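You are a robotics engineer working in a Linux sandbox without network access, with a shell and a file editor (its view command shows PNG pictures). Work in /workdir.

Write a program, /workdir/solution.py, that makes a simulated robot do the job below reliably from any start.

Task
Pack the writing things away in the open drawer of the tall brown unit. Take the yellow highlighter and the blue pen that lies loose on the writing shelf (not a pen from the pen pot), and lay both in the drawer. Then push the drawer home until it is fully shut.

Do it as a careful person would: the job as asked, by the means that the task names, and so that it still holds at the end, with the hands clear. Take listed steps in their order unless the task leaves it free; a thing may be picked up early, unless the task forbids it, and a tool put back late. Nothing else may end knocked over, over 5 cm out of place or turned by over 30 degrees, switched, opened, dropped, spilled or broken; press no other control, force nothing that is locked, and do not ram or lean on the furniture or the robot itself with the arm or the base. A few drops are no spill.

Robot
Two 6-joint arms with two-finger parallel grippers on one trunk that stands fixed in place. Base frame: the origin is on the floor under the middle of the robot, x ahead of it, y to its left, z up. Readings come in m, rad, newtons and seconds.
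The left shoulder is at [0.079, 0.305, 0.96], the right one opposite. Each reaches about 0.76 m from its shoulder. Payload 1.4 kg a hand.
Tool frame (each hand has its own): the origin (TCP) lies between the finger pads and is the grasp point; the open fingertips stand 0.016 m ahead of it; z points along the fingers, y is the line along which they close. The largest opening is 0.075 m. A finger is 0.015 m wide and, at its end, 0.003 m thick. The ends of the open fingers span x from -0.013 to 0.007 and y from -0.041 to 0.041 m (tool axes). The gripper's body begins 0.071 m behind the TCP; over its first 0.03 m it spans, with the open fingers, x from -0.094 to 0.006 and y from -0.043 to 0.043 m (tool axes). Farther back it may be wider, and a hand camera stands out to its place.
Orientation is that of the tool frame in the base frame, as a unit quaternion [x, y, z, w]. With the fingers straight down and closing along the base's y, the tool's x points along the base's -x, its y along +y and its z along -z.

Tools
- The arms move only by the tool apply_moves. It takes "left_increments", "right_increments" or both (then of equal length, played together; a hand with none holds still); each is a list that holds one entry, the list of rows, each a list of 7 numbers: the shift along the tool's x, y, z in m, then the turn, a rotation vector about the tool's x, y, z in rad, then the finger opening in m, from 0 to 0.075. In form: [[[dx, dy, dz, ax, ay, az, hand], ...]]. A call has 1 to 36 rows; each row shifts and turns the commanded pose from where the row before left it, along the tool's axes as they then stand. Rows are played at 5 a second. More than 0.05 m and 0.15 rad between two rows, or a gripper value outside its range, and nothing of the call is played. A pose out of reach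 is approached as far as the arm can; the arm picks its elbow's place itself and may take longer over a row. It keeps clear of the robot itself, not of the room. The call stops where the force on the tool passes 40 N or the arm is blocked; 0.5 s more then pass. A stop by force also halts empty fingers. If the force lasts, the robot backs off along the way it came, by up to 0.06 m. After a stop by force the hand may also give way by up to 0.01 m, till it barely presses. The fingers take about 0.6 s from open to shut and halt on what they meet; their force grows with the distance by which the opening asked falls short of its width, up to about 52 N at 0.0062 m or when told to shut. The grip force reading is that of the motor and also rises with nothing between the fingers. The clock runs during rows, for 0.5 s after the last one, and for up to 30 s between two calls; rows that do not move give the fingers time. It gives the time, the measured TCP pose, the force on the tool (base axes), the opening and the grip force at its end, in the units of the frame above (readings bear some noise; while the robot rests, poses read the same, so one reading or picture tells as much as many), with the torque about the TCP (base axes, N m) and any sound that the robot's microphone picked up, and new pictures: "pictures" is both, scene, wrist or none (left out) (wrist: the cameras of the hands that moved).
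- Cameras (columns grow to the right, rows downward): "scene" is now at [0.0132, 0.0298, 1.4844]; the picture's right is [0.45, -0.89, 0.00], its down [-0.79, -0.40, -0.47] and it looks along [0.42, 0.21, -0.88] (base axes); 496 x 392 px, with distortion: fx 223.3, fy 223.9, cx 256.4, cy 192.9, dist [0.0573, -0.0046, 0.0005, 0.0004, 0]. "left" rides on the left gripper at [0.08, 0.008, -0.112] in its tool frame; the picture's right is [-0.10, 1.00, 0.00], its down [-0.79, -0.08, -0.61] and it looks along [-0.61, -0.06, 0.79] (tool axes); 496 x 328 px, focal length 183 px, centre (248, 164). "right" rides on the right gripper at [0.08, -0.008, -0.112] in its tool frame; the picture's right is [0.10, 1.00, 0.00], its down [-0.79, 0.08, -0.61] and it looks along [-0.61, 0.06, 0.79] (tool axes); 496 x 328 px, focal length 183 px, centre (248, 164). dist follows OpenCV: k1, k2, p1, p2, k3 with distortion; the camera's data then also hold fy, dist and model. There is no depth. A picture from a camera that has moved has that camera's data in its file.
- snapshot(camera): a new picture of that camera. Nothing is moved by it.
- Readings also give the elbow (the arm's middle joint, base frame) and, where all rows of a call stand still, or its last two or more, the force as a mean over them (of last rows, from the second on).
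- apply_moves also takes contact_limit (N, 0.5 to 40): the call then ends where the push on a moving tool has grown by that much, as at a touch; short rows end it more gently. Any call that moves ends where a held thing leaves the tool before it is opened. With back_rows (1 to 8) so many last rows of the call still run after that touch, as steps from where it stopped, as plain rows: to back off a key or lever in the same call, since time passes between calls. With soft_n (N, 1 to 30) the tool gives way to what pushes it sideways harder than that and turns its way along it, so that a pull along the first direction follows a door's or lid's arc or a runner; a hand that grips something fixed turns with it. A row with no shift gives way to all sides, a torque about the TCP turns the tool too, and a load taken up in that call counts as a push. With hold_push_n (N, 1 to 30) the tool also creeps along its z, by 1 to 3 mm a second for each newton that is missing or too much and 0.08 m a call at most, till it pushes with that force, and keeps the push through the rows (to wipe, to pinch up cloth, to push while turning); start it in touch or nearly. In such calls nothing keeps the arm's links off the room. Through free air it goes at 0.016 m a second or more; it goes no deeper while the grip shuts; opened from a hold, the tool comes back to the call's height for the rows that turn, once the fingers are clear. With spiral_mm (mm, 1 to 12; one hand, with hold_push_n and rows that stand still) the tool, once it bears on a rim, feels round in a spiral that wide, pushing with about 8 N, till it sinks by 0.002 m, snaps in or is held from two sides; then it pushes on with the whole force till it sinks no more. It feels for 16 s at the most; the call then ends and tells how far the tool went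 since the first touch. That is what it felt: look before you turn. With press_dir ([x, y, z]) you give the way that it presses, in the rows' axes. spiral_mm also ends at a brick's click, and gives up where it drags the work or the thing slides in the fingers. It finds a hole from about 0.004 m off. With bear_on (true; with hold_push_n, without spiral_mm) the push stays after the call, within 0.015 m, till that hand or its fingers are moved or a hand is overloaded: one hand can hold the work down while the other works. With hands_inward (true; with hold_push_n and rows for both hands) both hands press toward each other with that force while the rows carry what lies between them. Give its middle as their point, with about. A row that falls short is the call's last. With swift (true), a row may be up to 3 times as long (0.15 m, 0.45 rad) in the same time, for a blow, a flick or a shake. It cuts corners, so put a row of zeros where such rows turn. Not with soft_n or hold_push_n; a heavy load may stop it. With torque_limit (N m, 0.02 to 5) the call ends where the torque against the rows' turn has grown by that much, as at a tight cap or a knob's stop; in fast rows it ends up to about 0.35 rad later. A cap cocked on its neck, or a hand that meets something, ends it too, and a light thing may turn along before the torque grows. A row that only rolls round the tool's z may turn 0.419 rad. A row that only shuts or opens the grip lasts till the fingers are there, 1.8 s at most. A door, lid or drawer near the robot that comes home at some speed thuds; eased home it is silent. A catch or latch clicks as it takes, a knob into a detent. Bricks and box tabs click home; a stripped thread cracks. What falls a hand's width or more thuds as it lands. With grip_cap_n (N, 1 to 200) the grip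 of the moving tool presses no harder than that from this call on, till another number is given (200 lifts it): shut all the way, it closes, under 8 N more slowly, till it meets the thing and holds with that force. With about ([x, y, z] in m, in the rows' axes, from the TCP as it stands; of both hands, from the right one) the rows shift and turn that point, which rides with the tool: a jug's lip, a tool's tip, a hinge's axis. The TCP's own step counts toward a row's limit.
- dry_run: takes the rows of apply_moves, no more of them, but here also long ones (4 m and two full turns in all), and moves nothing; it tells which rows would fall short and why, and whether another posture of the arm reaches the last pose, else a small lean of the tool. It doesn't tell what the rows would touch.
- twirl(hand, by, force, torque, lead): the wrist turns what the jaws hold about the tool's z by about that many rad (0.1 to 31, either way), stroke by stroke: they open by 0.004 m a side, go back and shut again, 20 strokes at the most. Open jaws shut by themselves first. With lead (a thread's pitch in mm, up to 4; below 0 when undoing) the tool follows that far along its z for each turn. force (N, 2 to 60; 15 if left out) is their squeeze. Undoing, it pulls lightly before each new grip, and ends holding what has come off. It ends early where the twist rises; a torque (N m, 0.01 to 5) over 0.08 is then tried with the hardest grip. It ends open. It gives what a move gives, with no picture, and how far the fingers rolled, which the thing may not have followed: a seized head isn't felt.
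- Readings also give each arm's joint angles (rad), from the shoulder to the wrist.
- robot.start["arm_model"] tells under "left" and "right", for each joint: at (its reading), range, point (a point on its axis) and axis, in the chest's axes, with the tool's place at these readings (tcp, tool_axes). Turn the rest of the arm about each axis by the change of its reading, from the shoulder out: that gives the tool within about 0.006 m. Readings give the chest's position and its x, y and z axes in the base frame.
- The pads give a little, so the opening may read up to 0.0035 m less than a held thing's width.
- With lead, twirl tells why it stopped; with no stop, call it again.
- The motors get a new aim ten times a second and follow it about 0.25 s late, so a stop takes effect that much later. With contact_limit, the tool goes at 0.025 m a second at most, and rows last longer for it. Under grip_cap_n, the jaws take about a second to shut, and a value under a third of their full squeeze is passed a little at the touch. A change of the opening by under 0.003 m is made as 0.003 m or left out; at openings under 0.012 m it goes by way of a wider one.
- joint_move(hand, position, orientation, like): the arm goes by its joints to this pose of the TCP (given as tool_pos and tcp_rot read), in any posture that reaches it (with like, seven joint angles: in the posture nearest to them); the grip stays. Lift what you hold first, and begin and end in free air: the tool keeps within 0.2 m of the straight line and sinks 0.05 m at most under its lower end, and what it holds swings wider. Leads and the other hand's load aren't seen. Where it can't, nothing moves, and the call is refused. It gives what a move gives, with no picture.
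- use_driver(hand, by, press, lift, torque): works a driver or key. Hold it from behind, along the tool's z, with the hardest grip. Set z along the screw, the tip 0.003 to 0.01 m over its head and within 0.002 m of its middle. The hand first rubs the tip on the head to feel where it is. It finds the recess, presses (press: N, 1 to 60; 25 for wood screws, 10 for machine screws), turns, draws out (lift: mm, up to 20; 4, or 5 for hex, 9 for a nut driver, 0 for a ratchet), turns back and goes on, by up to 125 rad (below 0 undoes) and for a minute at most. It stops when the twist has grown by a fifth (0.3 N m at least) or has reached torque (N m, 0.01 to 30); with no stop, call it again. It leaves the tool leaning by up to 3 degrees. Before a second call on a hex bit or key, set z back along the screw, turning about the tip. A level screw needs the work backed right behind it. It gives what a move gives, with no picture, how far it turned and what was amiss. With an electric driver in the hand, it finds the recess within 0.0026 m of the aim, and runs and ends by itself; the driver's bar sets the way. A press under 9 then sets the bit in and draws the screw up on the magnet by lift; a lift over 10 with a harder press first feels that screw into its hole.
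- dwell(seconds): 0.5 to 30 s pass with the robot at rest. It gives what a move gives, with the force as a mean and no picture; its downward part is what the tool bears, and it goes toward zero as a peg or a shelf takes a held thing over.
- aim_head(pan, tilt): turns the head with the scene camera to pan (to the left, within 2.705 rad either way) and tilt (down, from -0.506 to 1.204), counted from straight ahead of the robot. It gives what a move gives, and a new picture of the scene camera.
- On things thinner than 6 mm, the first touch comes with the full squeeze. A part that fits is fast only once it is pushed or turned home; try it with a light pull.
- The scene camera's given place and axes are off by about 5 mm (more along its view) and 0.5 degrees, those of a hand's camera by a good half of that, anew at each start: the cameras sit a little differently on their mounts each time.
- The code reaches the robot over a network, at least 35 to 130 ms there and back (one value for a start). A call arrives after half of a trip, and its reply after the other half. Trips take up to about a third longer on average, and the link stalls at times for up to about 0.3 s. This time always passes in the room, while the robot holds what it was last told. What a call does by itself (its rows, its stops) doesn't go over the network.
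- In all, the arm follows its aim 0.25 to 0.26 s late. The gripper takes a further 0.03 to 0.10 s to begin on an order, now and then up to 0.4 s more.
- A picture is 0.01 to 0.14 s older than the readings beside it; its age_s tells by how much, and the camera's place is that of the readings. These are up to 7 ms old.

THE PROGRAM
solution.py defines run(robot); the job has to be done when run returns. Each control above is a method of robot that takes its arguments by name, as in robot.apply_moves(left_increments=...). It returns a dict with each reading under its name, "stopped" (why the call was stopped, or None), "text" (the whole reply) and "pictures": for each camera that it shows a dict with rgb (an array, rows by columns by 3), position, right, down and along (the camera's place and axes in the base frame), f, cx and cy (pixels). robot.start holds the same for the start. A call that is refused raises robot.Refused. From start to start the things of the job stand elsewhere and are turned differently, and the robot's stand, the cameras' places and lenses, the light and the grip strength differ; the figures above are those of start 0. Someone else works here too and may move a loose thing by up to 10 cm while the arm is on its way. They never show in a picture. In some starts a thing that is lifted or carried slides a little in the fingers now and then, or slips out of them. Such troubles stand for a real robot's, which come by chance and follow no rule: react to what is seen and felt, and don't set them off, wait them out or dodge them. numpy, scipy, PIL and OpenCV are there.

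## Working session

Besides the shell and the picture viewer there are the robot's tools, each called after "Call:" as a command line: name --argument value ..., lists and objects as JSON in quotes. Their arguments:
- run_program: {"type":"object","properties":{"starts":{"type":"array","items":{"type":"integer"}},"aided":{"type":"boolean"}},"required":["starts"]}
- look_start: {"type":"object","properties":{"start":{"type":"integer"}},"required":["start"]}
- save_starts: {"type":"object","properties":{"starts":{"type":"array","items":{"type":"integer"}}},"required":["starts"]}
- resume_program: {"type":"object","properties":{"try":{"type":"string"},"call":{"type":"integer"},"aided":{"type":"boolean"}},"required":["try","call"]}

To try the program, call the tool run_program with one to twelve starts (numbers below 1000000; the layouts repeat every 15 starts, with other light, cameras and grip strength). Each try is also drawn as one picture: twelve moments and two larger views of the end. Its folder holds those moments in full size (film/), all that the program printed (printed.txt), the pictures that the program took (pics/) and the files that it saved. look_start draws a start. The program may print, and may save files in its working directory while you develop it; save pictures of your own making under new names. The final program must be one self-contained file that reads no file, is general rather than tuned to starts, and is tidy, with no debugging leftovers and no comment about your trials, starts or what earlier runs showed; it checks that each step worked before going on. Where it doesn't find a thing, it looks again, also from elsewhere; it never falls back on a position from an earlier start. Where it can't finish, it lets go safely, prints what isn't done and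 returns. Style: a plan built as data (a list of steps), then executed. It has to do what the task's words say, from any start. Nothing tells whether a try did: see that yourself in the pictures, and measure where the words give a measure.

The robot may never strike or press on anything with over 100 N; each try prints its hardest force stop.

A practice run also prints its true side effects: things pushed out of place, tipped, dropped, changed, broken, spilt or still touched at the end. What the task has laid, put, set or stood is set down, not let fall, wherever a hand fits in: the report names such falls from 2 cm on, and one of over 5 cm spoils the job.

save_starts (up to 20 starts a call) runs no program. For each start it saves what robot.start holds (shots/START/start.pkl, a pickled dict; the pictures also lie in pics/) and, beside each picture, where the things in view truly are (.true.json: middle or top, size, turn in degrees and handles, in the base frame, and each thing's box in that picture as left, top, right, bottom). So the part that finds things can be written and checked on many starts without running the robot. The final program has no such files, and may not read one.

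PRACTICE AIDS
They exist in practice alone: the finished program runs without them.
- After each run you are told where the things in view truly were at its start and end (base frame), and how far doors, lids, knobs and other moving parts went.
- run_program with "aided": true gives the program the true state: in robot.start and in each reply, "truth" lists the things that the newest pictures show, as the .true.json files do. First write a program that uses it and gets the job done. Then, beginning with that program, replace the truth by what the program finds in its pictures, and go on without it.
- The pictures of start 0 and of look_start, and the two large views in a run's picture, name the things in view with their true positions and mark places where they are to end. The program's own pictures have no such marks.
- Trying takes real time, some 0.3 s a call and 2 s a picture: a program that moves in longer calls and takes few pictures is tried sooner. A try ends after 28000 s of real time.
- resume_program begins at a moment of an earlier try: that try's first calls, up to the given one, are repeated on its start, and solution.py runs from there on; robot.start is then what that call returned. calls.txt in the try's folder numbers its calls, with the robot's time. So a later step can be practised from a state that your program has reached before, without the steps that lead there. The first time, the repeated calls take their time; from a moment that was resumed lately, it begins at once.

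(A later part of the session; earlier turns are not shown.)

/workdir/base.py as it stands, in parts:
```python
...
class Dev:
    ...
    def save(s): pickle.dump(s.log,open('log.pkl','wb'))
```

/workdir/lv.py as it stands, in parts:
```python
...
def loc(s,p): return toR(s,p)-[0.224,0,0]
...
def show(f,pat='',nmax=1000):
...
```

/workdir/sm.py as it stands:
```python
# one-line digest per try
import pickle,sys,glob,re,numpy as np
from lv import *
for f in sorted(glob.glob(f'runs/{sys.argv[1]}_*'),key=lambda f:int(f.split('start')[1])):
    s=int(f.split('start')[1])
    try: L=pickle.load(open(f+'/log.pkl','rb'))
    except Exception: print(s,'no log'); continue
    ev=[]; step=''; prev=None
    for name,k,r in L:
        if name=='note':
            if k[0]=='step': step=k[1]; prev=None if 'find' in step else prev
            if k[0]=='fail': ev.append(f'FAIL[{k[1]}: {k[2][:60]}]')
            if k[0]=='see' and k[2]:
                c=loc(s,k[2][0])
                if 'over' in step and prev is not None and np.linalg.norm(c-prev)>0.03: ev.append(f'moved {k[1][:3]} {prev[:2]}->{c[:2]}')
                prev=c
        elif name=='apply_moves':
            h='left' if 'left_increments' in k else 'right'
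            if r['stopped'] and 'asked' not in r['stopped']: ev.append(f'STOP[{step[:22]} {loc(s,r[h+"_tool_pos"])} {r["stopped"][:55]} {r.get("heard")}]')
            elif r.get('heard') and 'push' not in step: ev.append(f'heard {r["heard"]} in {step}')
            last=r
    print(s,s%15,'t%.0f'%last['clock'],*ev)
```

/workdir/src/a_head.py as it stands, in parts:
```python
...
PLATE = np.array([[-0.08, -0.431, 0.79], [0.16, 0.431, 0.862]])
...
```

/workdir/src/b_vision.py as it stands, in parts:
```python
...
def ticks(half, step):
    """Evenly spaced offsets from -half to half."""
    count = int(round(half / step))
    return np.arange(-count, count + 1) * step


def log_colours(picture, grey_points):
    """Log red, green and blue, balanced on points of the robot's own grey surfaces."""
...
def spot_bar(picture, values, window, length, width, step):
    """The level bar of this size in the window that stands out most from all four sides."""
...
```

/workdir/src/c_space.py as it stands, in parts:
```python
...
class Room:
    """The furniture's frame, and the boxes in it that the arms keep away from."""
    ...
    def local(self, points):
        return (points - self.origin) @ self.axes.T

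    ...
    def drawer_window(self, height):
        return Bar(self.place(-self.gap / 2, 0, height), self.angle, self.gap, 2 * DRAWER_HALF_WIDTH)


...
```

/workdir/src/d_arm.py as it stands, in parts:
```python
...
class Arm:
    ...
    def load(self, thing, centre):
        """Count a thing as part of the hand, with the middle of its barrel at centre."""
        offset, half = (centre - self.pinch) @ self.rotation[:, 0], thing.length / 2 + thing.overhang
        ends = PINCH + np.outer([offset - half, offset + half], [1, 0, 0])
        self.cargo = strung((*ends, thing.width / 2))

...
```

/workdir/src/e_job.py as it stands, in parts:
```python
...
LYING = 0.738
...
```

Call:
run_program --starts '[15,19,23,27,28,16]'

```text
start 15: the program ran to its end; ended at 261 s after 147 calls; force stops 0; side effects: pen was dropped, not set down; pen was let fall 13 cm into its place; picture: runs/020_start15/film.png
truly, at the start (base frame, m): pen middle [0.243, 0.523, 0.725], turned -34.0 degrees; desk unit drawer1 top [0.602, 0.138, 0.733], turned -45.0 degrees; highlighter middle [0.424, 0.481, 0.751], turned 45.0 degrees; desk unit bottom drawer middle [0.563, 0.099, 0.756], slid to 0.2 (shut 0.0, open 0.3); stoneware mug middle [0.34, 0.586, 0.787], turned -30.0 degrees; envelope middle [0.483, 0.511, 0.741], turned 136.0 degrees; envelope middle [0.483, 0.513, 0.742], turned 142.0 degrees; booklet middle [0.481, 0.514, 0.737], turned 136.0 degrees; booklet middle [0.474, 0.515, 0.729], turned 132.0 degrees; envelope middle [0.483, 0.513, 0.732], turned 142.0 degrees; envelope middle [0.48, 0.504, 0.725], turned 139.0 degrees; booklet middle [0.477, 0.52, 0.722], turned 135.0 degrees; envelope middle [0.439, 0.116, 0.735], turned -47.0 degrees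; envelope middle [0.538, 0.213, 0.733], turned -44.0 degrees; wallet middle [0.453, 0.665, 0.729], turned 55.0 degrees; envelope middle [0.573, -0.021, 0.734], turned -44.0 degrees
truly, at the end (base frame, m): pen middle [0.507, 0.069, 0.741], turned -50.0 degrees; desk unit drawer1 top [0.603, 0.139, 0.733], turned -45.0 degrees; highlighter middle [0.507, 0.102, 0.744], turned -42.0 degrees; desk unit bottom drawer middle [0.563, 0.099, 0.756], slid to 0.1998 (shut 0.0, open 0.3); faceted glass middle [0.262, 0.693, 0.782], turned 45.0 degrees; stoneware mug middle [0.34, 0.586, 0.787], turned -30.0 degrees; booklet middle [0.168, 0.832, 0.786], turned -38.0 degrees; booklet middle [0.169, 0.834, 0.782], turned -38.0 degrees; letter middle [0.17, 0.849, 0.789], its own corners [[0.009, 0.764, 0.789], [0.196, 0.669, 0.789], [0.331, 0.933, 0.786], [0.144, 1.028, 0.785]], 100% lying open; pencil middle [0.379, 0.729, 0.809], turned 106.0 degrees; pen middle [0.344, 0.768, 0.795], turned -17.0 degrees; booklet middle [0.159, 0.844, 0.763], turned -44.0 degrees; marker pen middle [0.357, 0.75, 0.791], turned 152.0 degrees; magazine middle [0.159, 0.846, 0.754], turned -47.0 degrees; booklet middle [0.161, 0.845, 0.745], turned -44.0 degrees; magazine middle [0.155, 0.845, 0.736], turned -44.0 degrees
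truly, parts that move: desk unit bottom drawer slides from 0 (shut) to 300 (open) mm: 200 at the start, 199.8 to 200 on the way, 199.8 at the end; desk unit second drawer slides from 0 (shut) to 300 (open) mm: 0 at the start, 0 to 0 on the way, 0 at the end; desk unit top drawer slides from 0 (shut) to 300 (open) mm: 0 at the start, 0 to 0 on the way, 0 at the end
opened at row 25 of 30
Could not carry the highlighter to the drawer: the left arm did not arrive (the held thing left the tool).
opened at row 22 of 25
Could not carry the pen to the drawer: the left arm did not arrive (the held thing left the tool).
Could not bring the hand over the pen: the hand has no room to grip there.
Could not bring the hand over the pen: the hand has no room to grip there.
Could not bring the hand over the pen: the hand has no room to grip there.
Could not bring the hand over the pen: the hand has no room to grip there.
Not done: bring the hand over the pen; pick up the pen; carry the pen to the drawer; lay the pen in the drawer; see the pen in the drawer; take the left hand away; push the drawer home; take the right hand away; see that the drawer is shut.

start 19: the program ran to its end; ended at 413 s after 237 calls; force stops 0; side effects: pen was dropped, not set down; pen was let fall 11 cm into its place; picture: runs/020_start19/film.png
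truly, at the start (base frame, m): pen middle [0.216, 0.401, 0.725], turned -37.0 degrees; desk unit drawer1 top [0.567, 0.032, 0.733], turned -45.0 degrees; highlighter middle [0.389, 0.375, 0.751], turned 45.0 degrees; desk unit bottom drawer middle [0.527, -0.008, 0.756], slid to 0.2 (shut 0.0, open 0.3); envelope middle [0.404, 0.01, 0.735], turned -47.0 degrees; stoneware mug middle [0.304, 0.479, 0.787], turned -30.0 degrees; envelope middle [0.448, 0.405, 0.741], turned 136.0 degrees; envelope middle [0.448, 0.407, 0.742], turned 142.0 degrees; booklet middle [0.446, 0.408, 0.737], turned 136.0 degrees; booklet middle [0.439, 0.409, 0.729], turned 132.0 degrees; envelope middle [0.445, 0.398, 0.725], turned 139.0 degrees; envelope middle [0.448, 0.407, 0.732], turned 142.0 degrees; envelope middle [0.503, 0.107, 0.733], turned -44.0 degrees; booklet middle [0.442, 0.413, 0.722], turned 135.0 degrees; envelope middle [0.537, -0.127, 0.734], turned -44.0 degrees; envelope middle [0.54, -0.124, 0.733], turned -47.0 degrees
truly, at the end (base frame, m): pen middle [0.423, 0.021, 0.742], turned -53.0 degrees; desk unit drawer1 top [0.57, 0.036, 0.733], turned -45.0 degrees; highlighter middle [0.445, 0.036, 0.744], turned 135.0 degrees; desk unit bottom drawer middle [0.53, -0.004, 0.756], slid to 0.1953 (shut 0.0, open 0.3); faceted glass middle [0.226, 0.587, 0.782], turned 45.0 degrees; stoneware mug middle [0.304, 0.479, 0.787], turned -30.0 degrees; booklet middle [0.132, 0.726, 0.786], turned -38.0 degrees; booklet middle [0.133, 0.728, 0.782], turned -38.0 degrees; letter middle [0.135, 0.742, 0.789], its own corners [[-0.026, 0.658, 0.789], [0.161, 0.562, 0.789], [0.295, 0.827, 0.786], [0.109, 0.922, 0.785]], 100% lying open; pen middle [0.308, 0.662, 0.795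], turned -17.0 degrees; pencil middle [0.344, 0.623, 0.809], turned 106.0 degrees; booklet middle [0.124, 0.744, 0.774], turned -45.0 degrees; booklet middle [0.124, 0.738, 0.763], turned -44.0 degrees; marker pen middle [0.322, 0.644, 0.791], turned 152.0 degrees; booklet middle [0.126, 0.739, 0.745], turned -44.0 degrees; pencil middle [0.327, 0.685, 0.809], turned -75.0 degrees
truly, parts that move: desk unit bottom drawer slides from 0 (shut) to 300 (open) mm: 200 at the start, 195.3 to 200 on the way, 195.3 at the end; desk unit second drawer slides from 0 (shut) to 300 (open) mm: 0 at the start, 0 to 0 on the way, 0 at the end; desk unit top drawer slides from 0 (shut) to 300 (open) mm: 0 at the start, 0 to 0 on the way, 0 at the end
opened at row 28 of 33
Could not carry the highlighter to the drawer: the left arm did not arrive (the held thing left the tool).
opened at row 19 of 22
Could not carry the pen to the drawer: the left arm did not arrive (the held thing left the tool).
Could not bring the hand over the pen: the pen is not where it was seen.
Could not find the pen: the pen is nowhere in view.
Could not find the pen: the pen is nowhere in view.
Could not find the pen: the pen is nowhere in view.
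Could not find the pen: the pen is nowhere in view.
Not done: find the pen; bring the hand over the pen; pick up the pen; carry the pen to the drawer; lay the pen in the drawer; see the pen in the drawer; take the left hand away; push the drawer home; take the right hand away; see that the drawer is shut.

start 23: the program ran to its end; ended at 351 s after 192 calls; force stops 0; side effects: pen was dropped, not set down; pen was let fall 15 cm into its place; picture: runs/020_start23/film.png
truly, at the start (base frame, m): pen middle [0.13, 0.487, 0.725], turned 141.0 degrees; desk unit drawer1 top [0.532, 0.068, 0.733], turned -45.0 degrees; highlighter middle [0.354, 0.41, 0.751], turned 45.0 degrees; desk unit bottom drawer middle [0.492, 0.028, 0.756], slid to 0.2 (shut 0.0, open 0.3); faceted glass middle [0.191, 0.622, 0.782], turned 45.0 degrees; booklet middle [0.097, 0.761, 0.786], turned -38.0 degrees; booklet middle [0.098, 0.763, 0.782], turned -38.0 degrees; letter middle [0.099, 0.778, 0.789], its own corners [[-0.062, 0.693, 0.789], [0.125, 0.598, 0.789], [0.26, 0.862, 0.786], [0.073, 0.958, 0.785]], 100% lying open; envelope middle [0.369, 0.045, 0.735], turned -47.0 degrees; booklet middle [0.089, 0.78, 0.774], turned -45.0 degrees; booklet middle [0.089, 0.773, 0.763], turned -44.0 degrees; pen middle [0.273, 0.697, 0.795], turned -17.0 degrees; magazine middle [0.089, 0.775, 0.754], turned -47.0 degrees; booklet middle [0.091, 0.774, 0.745], turned -44.0 degrees; pencil middle [0.292, 0.72, 0.809], turned -75.0 degrees; marker pen middle [0.287, 0.679, 0.791], turned 152.0 degrees
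truly, at the end (base frame, m): pen middle [0.373, 0.075, 0.74], turned -58.0 degrees; desk unit drawer1 top [0.532, 0.068, 0.733], turned -45.0 degrees; highlighter middle [0.431, 0.047, 0.744], turned 132.0 degrees; desk unit bottom drawer middle [0.492, 0.028, 0.756], slid to 0.2002 (shut 0.0, open 0.3); faceted glass middle [0.191, 0.622, 0.782], turned 45.0 degrees; stoneware mug middle [0.269, 0.515, 0.787], turned -30.0 degrees; pencil middle [0.308, 0.659, 0.809], turned 106.0 degrees; pen middle [0.273, 0.697, 0.795], turned -17.0 degrees; marker pen middle [0.287, 0.679, 0.791], turned 152.0 degrees; booklet middle [0.097, 0.761, 0.786], turned -38.0 degrees; letter middle [0.099, 0.778, 0.789], its own corners [[-0.062, 0.693, 0.789], [0.125, 0.598, 0.789], [0.26, 0.862, 0.786], [0.073, 0.958, 0.785]], 100% lying open; pencil middle [0.292, 0.72, 0.809], turned -75.0 degrees; pen middle [0.328, 0.683, 0.795], turned 164.0 degrees; booklet middle [0.089, 0.773, 0.763], turned -44.0 degrees; pen pot middle [0.3, 0.689, 0.769], turned 45.0 degrees; magazine middle [0.089, 0.775, 0.754], turned -47.0 degrees
truly, parts that move: desk unit bottom drawer slides from 0 (shut) to 300 (open) mm: 200 at the start, 200 to 200.2 on the way, 200.2 at the end; desk unit second drawer slides from 0 (shut) to 300 (open) mm: 0 at the start, 0 to 0 on the way, 0 at the end; desk unit top drawer slides from 0 (shut) to 300 (open) mm: 0 at the start, 0 to 0 on the way, 0 at the end
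opened at row 27 of 32
Could not carry the highlighter to the drawer: the left arm did not arrive (the held thing left the tool).
opened at row 43 of 48
Could not carry the pen to the drawer: the left arm did not arrive (the held thing left the tool).
Could not bring the hand over the pen: the pen is not where it was seen.
Could not bring the hand over the pen: the pen is not where it was seen.
Could not bring the hand over the pen: the pen is not where it was seen.
Could not bring the hand over the pen: the pen is not where it was seen.
Not done: bring the hand over the pen; pick up the pen; carry the pen to the drawer; lay the pen in the drawer; see the pen in the drawer; take the left hand away; push the drawer home; take the right hand away; see that the drawer is shut.

start 27: the program ran to its end; ended at 409 s after 198 calls; force stops 1, the hardest at 40 N; side effects: none; picture: runs/020_start27/film.png
truly, at the start (base frame, m): pen middle [0.32, 0.526, 0.725], turned -37.0 degrees; desk unit drawer1 top [0.673, 0.138, 0.733], turned -45.0 degrees; highlighter middle [0.495, 0.481, 0.751], turned 45.0 degrees; desk unit bottom drawer middle [0.633, 0.099, 0.756], slid to 0.2 (shut 0.0, open 0.3); envelope middle [0.51, 0.116, 0.735], turned -47.0 degrees; stoneware mug middle [0.411, 0.586, 0.787], turned -30.0 degrees; envelope middle [0.554, 0.511, 0.741], turned 136.0 degrees; envelope middle [0.554, 0.513, 0.742], turned 142.0 degrees; booklet middle [0.552, 0.514, 0.737], turned 136.0 degrees; booklet middle [0.545, 0.515, 0.729], turned 132.0 degrees; envelope middle [0.551, 0.504, 0.725], turned 139.0 degrees; envelope middle [0.609, 0.213, 0.733], turned -44.0 degrees; envelope middle [0.554, 0.513, 0.732], turned 142.0 degrees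; booklet middle [0.548, 0.519, 0.722], turned 135.0 degrees; envelope middle [0.644, -0.021, 0.734], turned -44.0 degrees; crumpled wrapper middle [0.678, 0.158, 1.151], turned -45.0 degrees
truly, at the end (base frame, m): pen middle [0.691, 0.282, 0.74], turned 127.0 degrees; highlighter middle [0.73, 0.275, 0.741], turned 134.0 degrees; desk unit bottom drawer middle [0.775, 0.24, 0.756], slid to -0.0 (shut 0.0, open 0.3); faceted glass middle [0.332, 0.693, 0.782], turned 45.0 degrees; stoneware mug middle [0.411, 0.586, 0.787], turned -30.0 degrees; booklet middle [0.239, 0.832, 0.786], turned -38.0 degrees; booklet middle [0.239, 0.834, 0.782], turned -38.0 degrees; letter middle [0.241, 0.848, 0.789], its own corners [[0.08, 0.764, 0.789], [0.267, 0.669, 0.789], [0.401, 0.933, 0.786], [0.215, 1.028, 0.785]], 100% lying open; booklet middle [0.23, 0.85, 0.727], turned -47.0 degrees; pen middle [0.414, 0.768, 0.795], turned -17.0 degrees; pencil middle [0.45, 0.729, 0.809], turned 106.0 degrees; letter tray middle [0.234, 0.848, 0.747], turned -45.0 degrees; marker pen middle [0.428, 0.75, 0.791], turned 152.0 degrees
truly, parts that move: desk unit bottom drawer slides from 0 (shut) to 300 (open) mm: 200 at the start, 0 to 201.7 on the way, -0 at the end; desk unit second drawer slides from 0 (shut) to 300 (open) mm: 0 at the start, 0 to 0 on the way, 0 at the end; desk unit top drawer slides from 0 (shut) to 300 (open) mm: 0 at the start, 0 to 0 on the way, 0 at the end
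Could not pick up the highlighter: the fingers did not keep hold of the highlighter.
opened at row 25 of 30
Could not carry the highlighter to the drawer: the left arm did not arrive (the held thing left the tool).
Could not pick up the highlighter: the highlighter is not between the fingers.
opened at row 34 of 38
Could not carry the pen to the drawer: the left arm did not arrive (the held thing left the tool).
Done: the highlighter and the pen lie in the drawer, and it is shut.

start 28: the program ran to its end; ended at 265 s after 141 calls; force stops 0; side effects: pen was dropped, not set down; pen was let fall 14 cm into its place; picture: runs/020_start28/film.png
truly, at the start (base frame, m): pen middle [0.238, 0.584, 0.725], turned -48.0 degrees; desk unit drawer1 top [0.602, 0.209, 0.733], turned -45.0 degrees; highlighter middle [0.424, 0.551, 0.751], turned 45.0 degrees; desk unit bottom drawer middle [0.563, 0.169, 0.756], slid to 0.2 (shut 0.0, open 0.3); envelope middle [0.439, 0.186, 0.735], turned -47.0 degrees; envelope middle [0.538, 0.283, 0.733], turned -44.0 degrees; envelope middle [0.573, 0.05, 0.734], turned -44.0 degrees; envelope middle [0.575, 0.053, 0.733], turned -47.0 degrees; crumpled wrapper middle [0.607, 0.229, 1.151], turned -45.0 degrees; stoneware mug middle [0.34, 0.656, 0.787], turned -30.0 degrees; envelope middle [0.483, 0.582, 0.741], turned 136.0 degrees; envelope middle [0.484, 0.584, 0.742], turned 142.0 degrees; envelope middle [0.48, 0.575, 0.725], turned 139.0 degrees; booklet middle [0.481, 0.585, 0.737], turned 136.0 degrees; booklet middle [0.474, 0.586, 0.729], turned 132.0 degrees; envelope middle [0.483, 0.584, 0.732], turned 142.0 degrees
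truly, at the end (base frame, m): pen middle [0.61, 0.315, 0.74], turned 135.0 degrees; highlighter middle [0.709, 0.343, 0.742], turned -44.0 degrees; desk unit bottom drawer middle [0.704, 0.311, 0.756], slid to 0.0 (shut 0.0, open 0.3); stoneware mug middle [0.34, 0.656, 0.787], turned -30.0 degrees; faceted glass middle [0.262, 0.764, 0.782], turned 45.0 degrees; pencil middle [0.379, 0.8, 0.809], turned 106.0 degrees; booklet middle [0.168, 0.902, 0.786], turned -38.0 degrees; booklet middle [0.169, 0.904, 0.782], turned -38.0 degrees; pen middle [0.344, 0.839, 0.795], turned -17.0 degrees; marker pen middle [0.357, 0.821, 0.791], turned 152.0 degrees; letter middle [0.17, 0.919, 0.789], its own corners [[0.009, 0.835, 0.789], [0.196, 0.739, 0.789], [0.331, 1.004, 0.786], [0.144, 1.099, 0.785]], 100% lying open; booklet middle [0.16, 0.915, 0.763], turned -44.0 degrees; booklet middle [0.475, 0.586, 0.729], turned 132.0 degrees; grey coat middle [0.474, -0.5, 0.631], its own corners [[0.393, -1.114, 0.46], [1.039, -0.445, 0.538], [0.56, 0.054, 0.495], [-0.119, -0.595, 0.421]], 72% lying open; booklet middle [0.482, 0.586, 0.737], turned 136.0 degrees
truly, parts that move: desk unit bottom drawer slides from 0 (shut) to 300 (open) mm: 200 at the start, -0 to 200.6 on the way, 0 at the end; desk unit second drawer slides from 0 (shut) to 300 (open) mm: 0 at the start, 0 to 0 on the way, 0 at the end; desk unit top drawer slides from 0 (shut) to 300 (open) mm: 0 at the start, 0 to 0 on the way, 0 at the end
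opened at row 28 of 34
Could not carry the highlighter to the drawer: the left arm did not arrive (the held thing left the tool).
opened at row 34 of 38
Could not carry the pen to the drawer: the left arm did not arrive (the held thing left the tool).
Done: the highlighter and the pen lie in the drawer, and it is shut.

start 16: the program ran to its end; ended at 353 s after 200 calls; force stops 0; side effects: pen was dropped, not set down; pen was let fall 13 cm into its place; picture: runs/020_start16/film.png
truly, at the start (base frame, m): pen middle [0.216, 0.479, 0.725], turned 147.0 degrees; desk unit drawer1 top [0.602, 0.068, 0.733], turned -45.0 degrees; highlighter middle [0.424, 0.41, 0.751], turned 45.0 degrees; desk unit bottom drawer middle [0.563, 0.028, 0.756], slid to 0.2 (shut 0.0, open 0.3); envelope middle [0.439, 0.045, 0.735], turned -47.0 degrees; envelope middle [0.538, 0.142, 0.733], turned -44.0 degrees; envelope middle [0.573, -0.092, 0.734], turned -44.0 degrees; envelope middle [0.575, -0.089, 0.733], turned -47.0 degrees; crumpled wrapper middle [0.607, 0.087, 1.151], turned -45.0 degrees; stoneware mug middle [0.34, 0.515, 0.787], turned -30.0 degrees; envelope middle [0.483, 0.44, 0.741], turned 136.0 degrees; envelope middle [0.483, 0.443, 0.742], turned 142.0 degrees; booklet middle [0.481, 0.443, 0.737], turned 136.0 degrees; envelope middle [0.48, 0.433, 0.725], turned 139.0 degrees; booklet middle [0.474, 0.444, 0.729], turned 132.0 degrees; envelope middle [0.483, 0.442, 0.732], turned 142.0 degrees
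truly, at the end (base frame, m): pen middle [0.451, 0.038, 0.741], turned -31.0 degrees; desk unit drawer1 top [0.602, 0.068, 0.733], turned -45.0 degrees; highlighter middle [0.505, 0.073, 0.744], turned 157.0 degrees; desk unit bottom drawer middle [0.563, 0.028, 0.756], slid to 0.2 (shut 0.0, open 0.3); faceted glass middle [0.262, 0.622, 0.782], turned 45.0 degrees; stoneware mug middle [0.34, 0.515, 0.787], turned -30.0 degrees; booklet middle [0.168, 0.761, 0.786], turned -38.0 degrees; booklet middle [0.169, 0.763, 0.782], turned -38.0 degrees; letter middle [0.17, 0.778, 0.789], its own corners [[0.009, 0.693, 0.789], [0.196, 0.598, 0.789], [0.331, 0.862, 0.786], [0.144, 0.958, 0.785]], 100% lying open; booklet middle [0.159, 0.773, 0.763], turned -44.0 degrees; pencil middle [0.379, 0.659, 0.809], turned 106.0 degrees; pen middle [0.344, 0.697, 0.795], turned -17.0 degrees; marker pen middle [0.357, 0.679, 0.791], turned 152.0 degrees; booklet middle [0.161, 0.774, 0.745], turned -44.0 degrees; magazine middle [0.155, 0.774, 0.736], turned -44.0 degrees; pencil middle [0.362, 0.72, 0.809], turned -75.0 degrees
truly, parts that move: desk unit bottom drawer slides from 0 (shut) to 300 (open) mm: 200 at the start, 200 to 200 on the way, 200 at the end; desk unit top drawer slides from 0 (shut) to 300 (open) mm: 0 at the start, 0 to 0 on the way, 0 at the end; desk unit second drawer slides from 0 (shut) to 300 (open) mm: 0 at the start, 0 to 0 on the way, 0 at the end
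opened at row 27 of 32
Could not carry the highlighter to the drawer: the left arm did not arrive (the held thing left the tool).
The highlighter fell into the drawer and is left where it lies.
opened at row 33 of 37
Could not carry the pen to the drawer: the left arm did not arrive (the held thing left the tool).
Could not bring the hand over the pen: the pen is not where it was seen.
Could not find the pen: the pen is nowhere in view.
Could not find the pen: the pen is nowhere in view.
Could not find the pen: the pen is nowhere in view.
Could not find the pen: the pen is nowhere in view.
Not done: find the pen; bring the hand over the pen; pick up the pen; carry the pen to the drawer; lay the pen in the drawer; see the pen in the drawer; take the left hand away; push the drawer home; take the right hand away; see that the drawer is shut.
```

```bash
cd /workdir && cat > tail.py <<'E'
# log from the first failure of a given step on
import sys,io,contextlib,glob
from lv import *
b=io.StringIO()
with contextlib.redirect_stdout(b): show(glob.glob(f'runs/{sys.argv[1]}')[0])
L=[l for l in b.getvalue().split('\n') if l.strip() not in('see pen','see highlighter') or len(sys.argv)>4]
i=next(i for i,l in enumerate(L) if "'fail'" in l and sys.argv[2] in l)
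print('\n'.join(l[:150] for l in L[i-2:i+int(sys.argv[3])]))
E
for s in 15 19 23 28 16; do echo "#### $s"; python3 tail.py 020_start$s 'carry the pen' 18; done; python3 - <<'E'
from lv import *
for s,p in ((15,(0.507,0.069)),(19,(0.423,0.021)),(23,(0.373,0.075)),(16,(0.451,0.038))): print(s,loc(s,np.array([*p,0.74])))
E
```

```text
#### 15
82 l t157 rows 25 [-0.109  0.02   0.886] head -46 lean 1 pitch 12 w 0.0303 F [-5.3, 3.1, -0.2]   thud
83 l t159 rows 3 [-0.109  0.02   0.885] head -46 lean 1 pitch 12 w 0.0000 F [-6.2, 3.5, -0.7]   
   ('fail', 'carry the pen to the drawer', 'the left arm did not arrive (the held thing left the tool)')
== find the pen
85 l t167 rows 24 [-0.067  0.623  0.959] head 50 lean 0 pitch 0 w 0.0318 F [-0.3, -2.1, -1.3]   
89 l t173 rows 9 [0.022 0.427 0.934] head 45 lean -0 pitch 10 w 0.0318 F [3.1, 1.7, 3.3]   
93 l t179 rows 12 [0.027 0.555 0.928] head -25 lean -0 pitch 9 w 0.0318 F [-0.5, -3.9, -1.5]   
97 l t186 rows 20 [0.049 0.623 0.93 ] head 104 lean -0 pitch 10 w 0.0318 F [-0.2, -2.4, 0.4]   
   see pen [0.333 0.599 0.738] ang 228 L 0.074 W 0.006 c 0.14
== bring the hand over the pen
   ('fail', 'bring the hand over the pen', 'the hand has no room to grip there')
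== find the pen
100 l t190 rows 10 [-0.06   0.627  0.959] head 51 lean 1 pitch 0 w 0.0318 F [1.2, 2.8, 0.9]   
104 l t196 rows 9 [0.016 0.424 0.934] head 45 lean -1 pitch 10 w 0.0318 F [1.8, 0.7, 1.0]   
108 l t202 rows 12 [0.028 0.556 0.928] head -25 lean 0 pitch 9 w 0.0318 F [-0.7, -3.0, -1.0]   
112 l t209 rows 20 [0.049 0.622 0.929] head 104 lean -0 pitch 9 w 0.0318 F [0.3, -1.7, -0.4]   
   see pen [0.335 0.599 0.738] ang 228 L 0.079 W 0.006 c 0.18
== bring the hand over the pen
   ('fail', 'bring the hand over the pen', 'the hand has no room to grip there')
== find the pen
#### 19
94 l t160 rows 22 [-0.103  0.081  0.892] head -47 lean 1 pitch 6 w 0.0300 F [-10.2, 9.0, -2.7]   thud
95 l t161 rows 3 [-0.104  0.08   0.894] head -47 lean 1 pitch 6 w 0.0000 F [-4.7, 4.6, -2.7]   
   ('fail', 'carry the pen to the drawer', 'the left arm did not arrive (the held thing left the tool)')
== find the pen
97 l t169 rows 24 [0.031 0.676 0.959] head 50 lean 1 pitch -0 w 0.0318 F [1.9, -2.1, -0.9]   
101 l t174 rows 10 [0.03  0.431 0.932] head 44 lean -0 pitch 10 w 0.0318 F [-0.8, 1.6, -1.2]   
105 l t180 rows 12 [0.045 0.564 0.931] head -26 lean 1 pitch 10 w 0.0318 F [2.1, 0.3, 0.6]   
109 l t187 rows 20 [0.058 0.629 0.927] head 103 lean -0 pitch 9 w 0.0318 F [0.1, -3.3, -2.4]   
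113 l t193 rows 10 [0.166 0.437 0.932] head 45 lean 0 pitch 11 w 0.0318 F [-3.6, -1.2, -0.5]   
117 l t202 rows 20 [-0.11   0.136  0.933] head -46 lean -1 pitch 10 w 0.0318 F [-7.3, 5.5, -2.1]   
   see pen [-0.089  0.093  0.738] ang 123 L 0.088 W 0.005 c 0.15
== bring the hand over the pen
120 l t205 rows 3 [-0.094  0.105  0.886] head -58 lean 3 pitch 5 w 0.0318 F [-5.1, 4.0, -2.0]   
   ('fail', 'bring the hand over the pen', 'the pen is not where it was seen')
== find the pen
123 l t213 rows 25 [0.04  0.675 0.962] head 49 lean 1 pitch 0 w 0.0318 F [0.5, -0.9, -1.5]   
127 l t218 rows 10 [0.031 0.433 0.931] head 44 lean -0 pitch 10 w 0.0318 F [2.4, 1.0, 0.8]   
131 l t224 rows 12 [0.044 0.562 0.932] head -26 lean 1 pitch 10 w 0.0318 F [3.5, 0.5, 2.2]   
135 l t231 rows 20 [0.058 0.63  0.928] head 104 lean -0 pitch 9 w 0.0318 F [-0.6, -3.2, -1.6]   
139 l t237 rows 10 [0.163 0.438 0.931] head 45 lean 0 pitch 11 w 0.0318 F [-3.9, -1.1, -0.5]   
#### 23
83 l t156 rows 10 [-0.102  0.08   0.894] head -45 lean 2 pitch 6 w 0.0297 F [-8.1, 8.4, -1.6]   
84 l t158 rows 3 [-0.103  0.078  0.894] head -45 lean 2 pitch 7 w 0.0000 F [0.4, 0.7, 1.0]   
   ('fail', 'carry the pen to the drawer', 'the left arm did not arrive (the held thing left the tool)')
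== find the pen
86 l t168 rows 26 [0.034 0.623 0.964] head 50 lean 1 pitch -0 w 0.0320 F [0.0, -3.4, -2.1]   
90 l t173 rows 8 [0.013 0.431 0.932] head 46 lean -0 pitch 10 w 0.0320 F [0.8, 2.0, -0.1]   
94 l t179 rows 12 [0.019 0.562 0.929] head -23 lean 0 pitch 10 w 0.0320 F [2.7, 1.9, 1.4]   
98 l t186 rows 20 [0.036 0.63  0.927] head 105 lean 0 pitch 9 w 0.0320 F [-1.1, -2.4, -1.0]   
102 l t192 rows 10 [0.145 0.437 0.932] head 47 lean 1 pitch 11 w 0.0320 F [-3.1, -2.0, -1.4]   
106 l t201 rows 21 [-0.115  0.133  0.929] head -44 lean -1 pitch 11 w 0.0320 F [-2.4, 3.4, -0.9]   
   see pen [-0.097  0.128  0.738] ang 126 L 0.076 W 0.007 c 0.28
== bring the hand over the pen
109 l t204 rows 4 [-0.097  0.132  0.884] head -55 lean 3 pitch 19 w 0.0320 F [2.6, -2.4, 0.8]   
   ('fail', 'bring the hand over the pen', 'the pen is not where it was seen')
== find the pen
112 l t212 rows 24 [0.04  0.625 0.956] head 49 lean -1 pitch 0 w 0.0320 F [-0.9, -2.8, -1.7]   
116 l t217 rows 8 [0.013 0.433 0.93 ] head 46 lean -0 pitch 9 w 0.0320 F [1.6, 2.5, 1.0]   
120 l t224 rows 12 [0.024 0.558 0.931] head -23 lean 1 pitch 9 w 0.0320 F [1.0, 1.4, 0.3]   
124 l t231 rows 20 [0.033 0.63  0.929] head 105 lean -0 pitch 9 w 0.0320 F [0.6, -2.4, -1.2]   
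128 l t236 rows 10 [0.147 0.437 0.93 ] head 47 lean 0 pitch 10 w 0.0320 F [-2.2, -0.2, -0.3]   
#### 28
94 l t156 rows 1 [-0.114  0.016  0.891] head -45 lean 4 pitch 20 w 0.0297 F [-8.0, 3.4, -2.3]   
95 l t157 rows 3 [-0.114  0.016  0.891] head -45 lean 4 pitch 20 w 0.0000 F [-3.9, 1.7, -1.2]   
   ('fail', 'carry the pen to the drawer', 'the left arm did not arrive (the held thing left the tool)')
== find the pen
97 l t164 rows 22 [-0.113  0.573  0.962] head 50 lean 1 pitch 0 w 0.0321 F [-1.0, -5.7, -3.1]   
   see pen [-0.113  0.065  0.738] ang 153 L 0.073 W 0.009 c 0.21
== bring the hand over the pen
100 l t174 rows 21 [-0.126  0.045  0.891] head -32 lean 5 pitch 0 w 0.0321 F [-6.5, 3.4, -0.8]   
   see pen [-0.109  0.06   0.738] ang 332 L 0.080 W 0.009 c 0.38
103 l t176 rows 6 [-0.116  0.038  0.83 ] head -38 lean 6 pitch -1 w 0.0321 F [-2.6, 0.8, 1.0]   
   see pen [-0.108  0.059  0.738] ang 151 L 0.080 W 0.009 c 0.38
106 l t181 rows 12 [-0.105  0.042  0.778] head -29 lean 9 pitch -0 w 0.0321 F [5.1, -1.8, -0.7]   
   see pen [-0.107  0.058  0.738] ang 151 L 0.081 W 0.009 c 0.43
== pick up the pen
109 l t188 rows 26 [-0.103  0.045  0.777] head -29 lean 10 pitch -1 w 0.0321 F [2.2, -1.3, -1.6]   
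110 l t190 rows 17 [-0.103  0.043  0.772] head -29 lean 10 pitch -0 w 0.0321 F [5.6, -3.1, -1.5] 7 stopped in row 6 (left hand): touch; the c 
111 l t193 rows 15 [-0.102  0.042  0.754] head -29 lean 10 pitch 1 w 0.0318 F [-1.2, 0.4, 9.9] 14  
112 l t196 rows 9 [-0.102  0.042  0.753] head -29 lean 10 pitch 1 w 0.0318 F [-1.5, -1.4, 17.5] 14  
   see pen [-0.109  0.062  0.744] ang 150 L 0.076 W 0.008 c 0.44
114 l t196 rows 1 [-0.102  0.042  0.753] head -29 lean 10 pitch 1 w 0.0318 F [0.7, -1.0, 17.7]   
#### 16
57 l t102 rows 36 [-0.107  0.067  0.881] head -45 lean 1 pitch 11 w 0.0298 F [-10.9, 7.2, -2.5]   thud
58 l t103 rows 3 [-0.107  0.066  0.882] head -45 lean 1 pitch 11 w 0.0000 F [-5.6, 4.0, -1.0]   
   ('fail', 'carry the pen to the drawer', 'the left arm did not arrive (the held thing left the tool)')
== find the pen
60 l t112 rows 24 [-0.01   0.672  0.963] head 50 lean 1 pitch 0 w 0.0319 F [-1.4, -2.9, -1.5]   
64 l t117 rows 10 [0.024 0.428 0.936] head 45 lean -1 pitch 10 w 0.0319 F [-1.0, 0.2, 1.1]   
68 l t123 rows 12 [0.035 0.56  0.927] head -24 lean 0 pitch 9 w 0.0319 F [2.8, 1.9, 0.5]   
72 l t130 rows 20 [0.049 0.626 0.929] head 105 lean -1 pitch 9 w 0.0319 F [0.0, -2.2, -1.8]   
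76 l t136 rows 10 [0.157 0.435 0.929] head 47 lean 0 pitch 11 w 0.0319 F [-4.3, -2.4, -1.2]   
80 l t145 rows 20 [-0.106  0.13   0.934] head -45 lean -1 pitch 10 w 0.0319 F [-7.0, 4.2, -3.0]   
   see pen [-0.122  0.072  0.738] ang 146 L 0.073 W 0.005 c 0.18
== bring the hand over the pen
83 l t148 rows 4 [-0.125  0.062  0.88 ] head -36 lean -5 pitch 10 w 0.0319 F [-10.1, 7.6, -2.2]   
   ('fail', 'bring the hand over the pen', 'the pen is not where it was seen')
== find the pen
86 l t156 rows 24 [-0.019  0.672  0.957] head 50 lean -0 pitch -1 w 0.0319 F [-0.5, -0.9, 0.2]   
90 l t162 rows 10 [0.023 0.429 0.933] head 45 lean -0 pitch 10 w 0.0319 F [1.1, -0.2, 2.0]   
94 l t168 rows 12 [0.035 0.561 0.93 ] head -24 lean 0 pitch 9 w 0.0319 F [2.8, 1.0, 0.3]   
98 l t175 rows 20 [0.047 0.626 0.929] head 105 lean -0 pitch 9 w 0.0319 F [-1.8, -1.8, -0.7]   
102 l t180 rows 10 [0.157 0.434 0.93 ] head 46 lean 0 pitch 11 w 0.0319 F [-5.4, -2.4, -1.5]   
15 [-0.095  0.018  0.74 ]
19 [-0.088  0.094  0.74 ]
23 [-0.085  0.117  0.74 ]
16 [-0.106  0.086  0.74 ]
```

```bash
cd /workdir && cat > pic.py <<'E'
import pickle,sys,numpy as np
from PIL import Image
ims=[]
for a in sys.argv[1:]:
    run,n0=a.split(':'); L=pickle.load(open(f'runs/{run}/log.pkl','rb')); n=0
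    for name,k,r in L:
        if name not in('note','start'):
            n+=1
            if n>=int(n0) and r.get('pictures'): im=next(iter(r['pictures'].values()))['rgb']; ims.append(np.pad(im,((0,392-im.shape[0]),(0,0),(0,0)))); break
while len(ims)%3: ims.append(ims[0]*0)
Image.fromarray(np.vstack([np.hstack(ims[i:i+3]) for i in range(0,len(ims),3)])).save('view/a.png')
E
python3 pic.py 020_start19:121 020_start23:110 020_start16:84 020_start15:86 020_start19:98 020_start15:98
```

```text
(no output)
```

View /workdir/view/a.png

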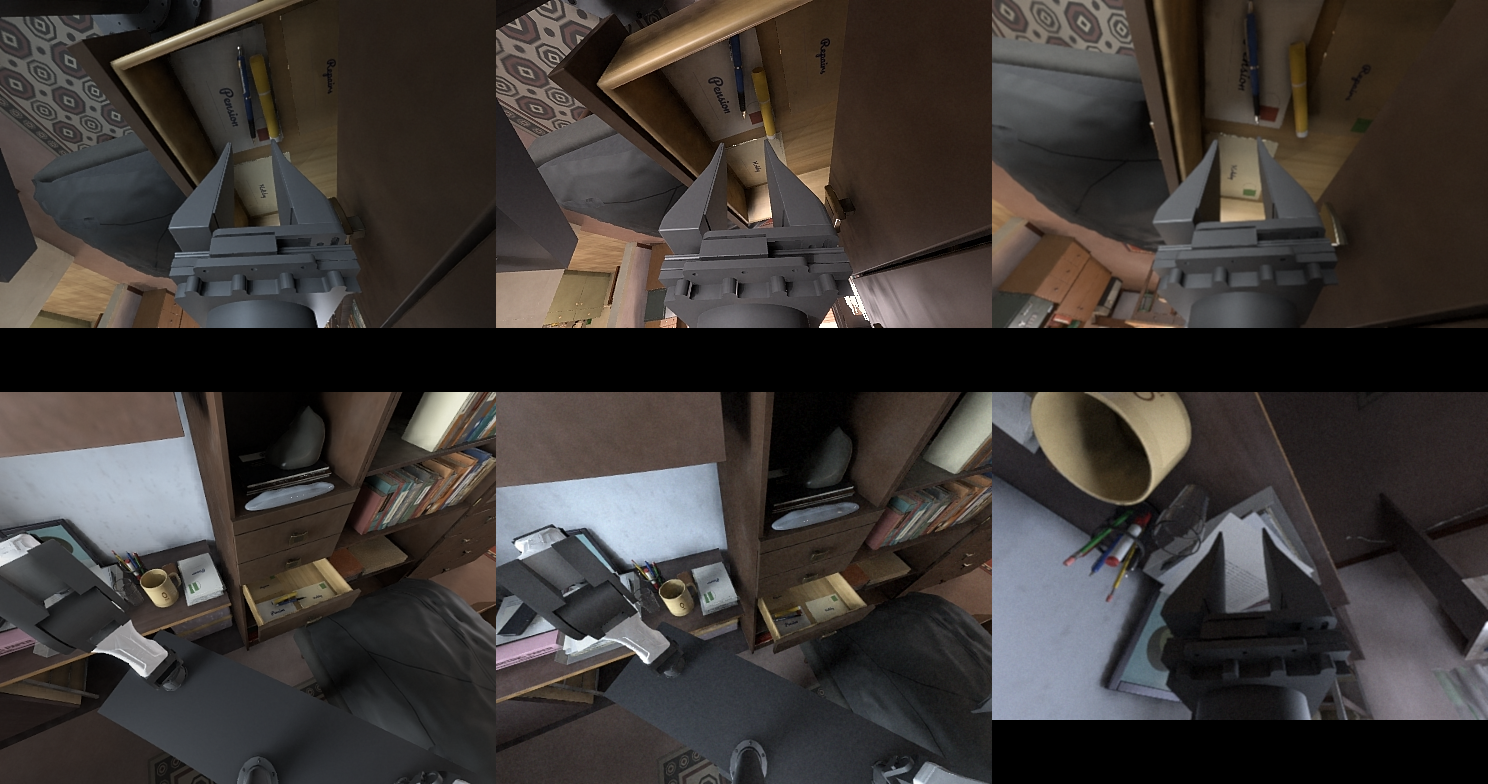

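```bash
cd /workdir && cat > td.py <<'E'
# contrast of the pen in the drawer for several floors of the colour map
import pickle,glob,re,sys,numpy as np
from multiprocessing import Pool
for f in 'a_head b_vision c_space d_arm e_job'.split(): exec(open(f'src/{f}.py').read())
FL=(0.05,-0.05,-0.15,-0.25)
def one(f):
    L=pickle.load(open(f+'/log.pkl','rb')); room=None; out=[]; inside=False; last=None; step=''; n=0
    for name,k,r in L:
        if name=='note':
            if k[0]=='state' and k[2]: room=Room(k[2]['origin'],k[2]['angle'],k[2]['gap'])
            if k[0]=='step':
                step=k[1]
                if step.startswith('see the pen'): inside=True
                if step.startswith('push'): break
            if k[0]=='fail' and k[1].startswith('carry the pen'): inside=True
            continue
        n+=name!='start'
        if 'left_tool_pos' in r: last=r
        if name in('snapshot','aim_head') and room is not None and step[:4] in('find','see ','brin'):
            cam,pic=next(iter(r['pictures'].items())); pos=np.array(last['left_tool_pos'])
            if cam=='left':
                if room.local(pos)[1]>0.2: continue
                R=Rotation.from_quat(last['left_tcp_rot']).as_matrix()
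                col=log_colours(pic,pos+np.array(list(product([0], ticks(0.03, 0.005), ticks(0.015, 0.005) - 0.075)))@R.T)
            else: col=log_colours(pic,np.array(list(product(ticks(0.05, 0.02) + 0.09, ticks(0.16, 0.02), [PLATE[1, 2]]))))
            if sum(o[2]==cam and o[3]==inside for o in out)>=3: continue
            red,green,blue=col; res=[]
            for fl in FL:
                b=spot_bar(pic,np.maximum(blue-np.maximum(red,(red+green)/2)-fl,0),room.drawer_window(LYING),0.08,0.011,0.003); res.append((b.contrast,*room.local(b.centre)[:2]))
            out.append((f[5:],n,cam,inside,np.array(res)))
    return out
if __name__=='__main__':
    R=sum(Pool(8).map(one,sorted(glob.glob('runs/020_*')+glob.glob('runs/019_*')+glob.glob('runs/016_*')+glob.glob('runs/014_*'))),[])
    pickle.dump(R,open('view/td.pkl','wb'))
    for cam in('left','scene'):
        for ins in(True,False):
            A=np.array([r[4][:,0] for r in R if r[2]==cam and r[3]==ins]); print(cam,ins,len(A)); print(np.percentile(A,[0,10,50,90,100],axis=0).round(2).T)
E
nproc; time python3 td.py
```

```text
2
left True 58
[[0.15 0.2  0.33 0.41 0.47]
 [0.24 0.29 0.42 0.51 0.57]
 [0.34 0.37 0.51 0.58 0.63]
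 [0.36 0.41 0.53 0.6  0.64]]
left False 44
[[0.   0.   0.   0.01 0.02]
 [0.01 0.02 0.02 0.05 0.08]
 [0.04 0.05 0.07 0.09 0.13]
 [0.07 0.09 0.11 0.12 0.14]]
scene True 20
[[0.   0.   0.04 0.09 0.21]
 [0.   0.   0.11 0.17 0.3 ]
 [0.05 0.06 0.19 0.26 0.37]
 [0.06 0.06 0.24 0.35 0.39]]
scene False 88
[[0.   0.   0.   0.   0.  ]
 [0.   0.   0.   0.01 0.01]
 [0.   0.   0.05 0.06 0.07]
 [0.01 0.02 0.06 0.07 0.08]]
real	1m56.737s
user	3m46.045s
sys	0m0.723s
```

```bash
cd /workdir && python3 sm.py 020 | cut -c1-700 | grep -E '^(27|28)'; python3 tail.py 020_start28 'carry the pen' 45 | tail -27; python3 tail.py 020_start27 'carry the high' 42;
```

```text
27 12 t408 STOP[pick up the highlighte [0.149 0.369 0.797] stopped in row 5 (left hand): the held thing left the t None] FAIL[pick up the highlighter: the fingers did not keep hold of the highlighter] STOP[pick up the highlighte [0.152 0.363 0.764] stopped in row 2 (left hand): the force on the tool pas None] FAIL[carry the highlighter to the drawer: the left arm did not arrive (the held thing left the tool)] FAIL[pick up the highlighter: the highlighter is not between the fingers] FAIL[carry the pen to the drawer: the left arm did not arrive (the held thing left the tool)]
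28 13 t264 STOP[carry the highlighter  [0.073 0.388 0.791] stopped in row 8 (left hand): the held thing left the t None] FAIL[carry the highlighter to the drawer: the left arm did not arrive (the held thing left the tool)] moved pen [0.029 0.548]->[0.051 0.612] heard thud in carry the pen to the drawer FAIL[carry the pen to the drawer: the left arm did not arrive (the held thing left the tool)]
115 l t198 rows 4 [-0.103  0.039  0.751] head -29 lean 10 pitch 1 w 0.0114 F [-0.7, -1.3, 16.7]   
116 l t200 rows 8 [-0.105  0.051  0.769] head -29 lean 10 pitch -1 w 0.0114 F [-3.6, 1.7, -1.1]   
== carry the pen to the drawer
118 l t204 rows 10 [-0.117  0.027  0.886] head -46 lean 1 pitch 2 w 0.0114 F [-1.6, 1.0, -1.4]   
   see pen [-0.118  0.049  0.877] ang 134 L 0.076 W 0.008 c 0.47
   see highlighter [-0.066  0.013  0.738] ang 133 L 0.113 W 0.016 c 0.46
== lay the pen in the drawer
121 l t209 rows 11 [-0.109  0.028  0.793] head -45 lean 0 pitch 1 w 0.0114 F [4.0, -1.8, 1.6]   
122 l t213 rows 17 [-0.109  0.028  0.753] head -45 lean 0 pitch 1 w 0.0114 F [-5.9, 1.9, 5.3] 18  
123 l t215 rows 4 [-0.109  0.029  0.754] head -45 lean 0 pitch 1 w 0.0234 F [-3.4, 0.2, 0.2]   
124 l t217 rows 5 [-0.111  0.035  0.769] head -45 lean -0 pitch -0 w 0.0234 F [-0.5, -0.5, -2.0]   
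126 l t220 rows 7 [-0.118  0.029  0.882] head -46 lean 1 pitch 2 w 0.0234 F [0.5, -0.4, -0.8]   
== see the pen in the drawer
   see pen [-0.111  0.048  0.738] ang 136 L 0.081 W 0.007 c 0.35
== take the left hand away
129 l t227 rows 23 [-0.114  0.575  0.96 ] head 50 lean -1 pitch 0 w 0.0234 F [-0.9, -3.4, -2.1]   
== push the drawer home
131 r t234 rows 22 [-0.263  0.093  0.781] head 45 lean 0 pitch 70 w 0.0000 F [-0.6, -2.0, 3.1]   
132 r t240 rows 28 [-0.125  0.097  0.781] head 45 lean 0 pitch 70 w 0.0000 F [-7.5, -8.2, 5.2] 25  
133 r t248 rows 36 [-0.014  0.094  0.787] head 45 lean 0 pitch 71 w 0.0000 F [-11.4, -13.3, 6.4] 22  thud
134 r t249 rows 13 [-0.018  0.095  0.779] head 45 lean -1 pitch 65 w 0.0000 F [-5.4, -6.6, 1.8] 22 stopped in row 4 (right hand): touch; the  
135 r t251 rows 14 [-0.016  0.096  0.781] head 46 lean -1 pitch 64 w 0.0000 F [2.1, 3.1, -0.8] 25 stopped in row 5 (right hand): touch; the  
136 r t252 rows 13 [-0.016  0.096  0.779] head 46 lean -1 pitch 62 w 0.0000 F [2.1, 3.9, 0.3] 30 stopped in row 5 (right hand): touch; the  
137 r t254 rows 9 [-0.096  0.093  0.771] head 46 lean -1 pitch 62 w 0.0000 F [7.5, 8.0, -6.0]   
== take the right hand away
138 r t256 rows 2 [-0.093  0.094  0.789] head 46 lean -1 pitch 63 w 0.0000 F [4.8, 4.8, -5.1]   
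140 r t264 rows 29 [-0.68  -0.185  0.999] head -30 lean 0 pitch -1 w 0.0000 F [-2.5, 0.9, -3.5]   
50 l t79 rows 28 [-0.095  0.094  0.89 ] head -47 lean 15 pitch 14 w 0.0306 F [-10.3, 5.8, -1.6]   
51 l t80 rows 3 [-0.095  0.094  0.89 ] head -47 lean 15 pitch 14 w 0.0000 F [-5.6, 3.3, -0.2]   
   ('fail', 'carry the highlighter to the drawer', 'the left arm did not arrive (the held thing left the tool)')
== find the highlighter
53 l t88 rows 22 [-0.116  0.672  0.962] head 50 lean 1 pitch -0 w 0.0380 F [0.6, -0.6, -1.5]   
   see highlighter [-0.102  0.048  0.738] ang 104 L 0.112 W 0.021 c 0.27
== bring the hand over the highlighter
56 l t99 rows 25 [-0.108  0.081  0.882] head -72 lean 8 pitch 7 w 0.0380 F [-8.3, 3.9, -2.3]   
   see highlighter [-0.11   0.046  0.738] ang 107 L 0.120 W 0.015 c 0.48
59 l t102 rows 5 [-0.116  0.067  0.834] head -70 lean 4 pitch 9 w 0.0380 F [-7.2, 3.6, -0.4]   
   see highlighter [-0.108  0.05   0.738] ang 108 L 0.121 W 0.016 c 0.51
62 l t107 rows 16 [-0.098  0.071  0.787] head -72 lean 6 pitch 10 w 0.0380 F [-5.9, 1.9, 1.5]   
   see highlighter [-0.106  0.047  0.738] ang 108 L 0.128 W 0.016 c 0.48
== pick up the highlighter
65 l t116 rows 36 [-0.096  0.069  0.778] head -72 lean 6 pitch 10 w 0.0380 F [-1.4, -0.6, 0.0]   
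66 l t117 rows 17 [-0.096  0.069  0.778] head -72 lean 6 pitch 10 w 0.0380 F [4.9, -2.4, -0.7] 7 stopped in row 2 (left hand): touch; the c 
67 l t122 rows 17 [-0.096  0.063  0.763] head -72 lean 6 pitch 12 w 0.0380 F [0.5, 0.2, 0.3] 14 stopped in row 17 (left hand): touch; the  
68 l t125 rows 12 [-0.093  0.057  0.755] head -72 lean 7 pitch 14 w 0.0380 F [4.6, -1.6, 9.2] 14  
69 l t128 rows 10 [-0.092  0.059  0.754] head -70 lean 9 pitch 16 w 0.0380 F [2.5, -0.8, 16.4] 20  
   see highlighter [-0.105  0.057  0.746] ang 106 L 0.122 W 0.008 c 0.37
   ('fail', 'pick up the highlighter', 'the highlighter is not between the fingers')
== find the highlighter
71 l t129 rows 4 [-0.092  0.059  0.756] head -70 lean 9 pitch 16 w 0.0378 F [6.1, -2.8, 7.0]   
73 l t138 rows 26 [-0.102  0.676  0.976] head 49 lean 4 pitch -1 w 0.0380 F [0.9, 1.6, -1.0]   
   see highlighter [-0.113  0.057  0.738] ang 122 L 0.109 W 0.019 c 0.32
== bring the hand over the highlighter
76 l t149 rows 23 [-0.114  0.082  0.89 ] head -59 lean 5 pitch 10 w 0.0380 F [-8.3, 4.1, -2.5]   
   see highlighter [-0.121  0.054  0.738] ang 126 L 0.120 W 0.015 c 0.52
79 l t152 rows 6 [-0.122  0.069  0.833] head -57 lean 3 pitch 10 w 0.0380 F [0.6, 0.7, 0.2]   
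   see highlighter [-0.119  0.055  0.738] ang 126 L 0.122 W 0.015 c 0.55
82 l t156 rows 13 [-0.118  0.068  0.784] head -53 lean -0 pitch 10 w 0.0380 F [-7.4, 2.8, 1.2]   
   see highlighter [-0.115  0.057  0.738] ang 126 L 0.126 W 0.015 c 0.49
== pick up the highlighter
85 l t164 rows 27 [-0.116  0.053  0.779] head -54 lean -0 pitch 15 w 0.0380 F [-8.4, 3.5, -0.1]   
86 l t165 rows 18 [-0.116  0.053  0.774] head -54 lean -0 pitch 14 w 0.0380 F [2.7, -1.5, 0.5] 7 stopped in row 3 (left hand): touch; the c 
87 l t169 rows 16 [-0.115  0.053  0.758] head -53 lean -0 pitch 14 w 0.0380 F [-4.7, 2.0, 0.9] 14 stopped in row 16 (left hand): touch; the  
88 l t172 rows 10 [-0.115  0.052  0.756] head -54 lean -0 pitch 15 w 0.0380 F [5.6, -2.9, 0.5] 14 stopped in row 10 (left hand): touch; the  
89 l t174 rows 10 [-0.115  0.052  0.754] head -53 lean -0 pitch 15 w 0.0382 F [5.2, -1.8, 8.2] 20  
   see highlighter [-0.113  0.063  0.746] ang 126 L 0.118 W 0.014 c 0.46
91 l t175 rows 1 [-0.115  0.052  0.754] head -53 lean -0 pitch 15 w 0.0382 F [2.8, -2.5, 6.1]   
92 l t177 rows 4 [-0.116  0.052  0.754] head -54 lean -0 pitch 16 w 0.0146 F [-5.8, 1.9, 6.8]   
93 l t179 rows 8 [-0.119  0.058  0.79 ] head -54 lean -2 pitch 13 w 0.0146 F [-2.2, 0.8, -2.1]   
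== carry the highlighter to the drawer
95 l t183 rows 6 [-0.099  0.047  0.883] head -46 lean 15 pitch 17 w 0.0146 F [4.1, -2.7, -1.1]   
```

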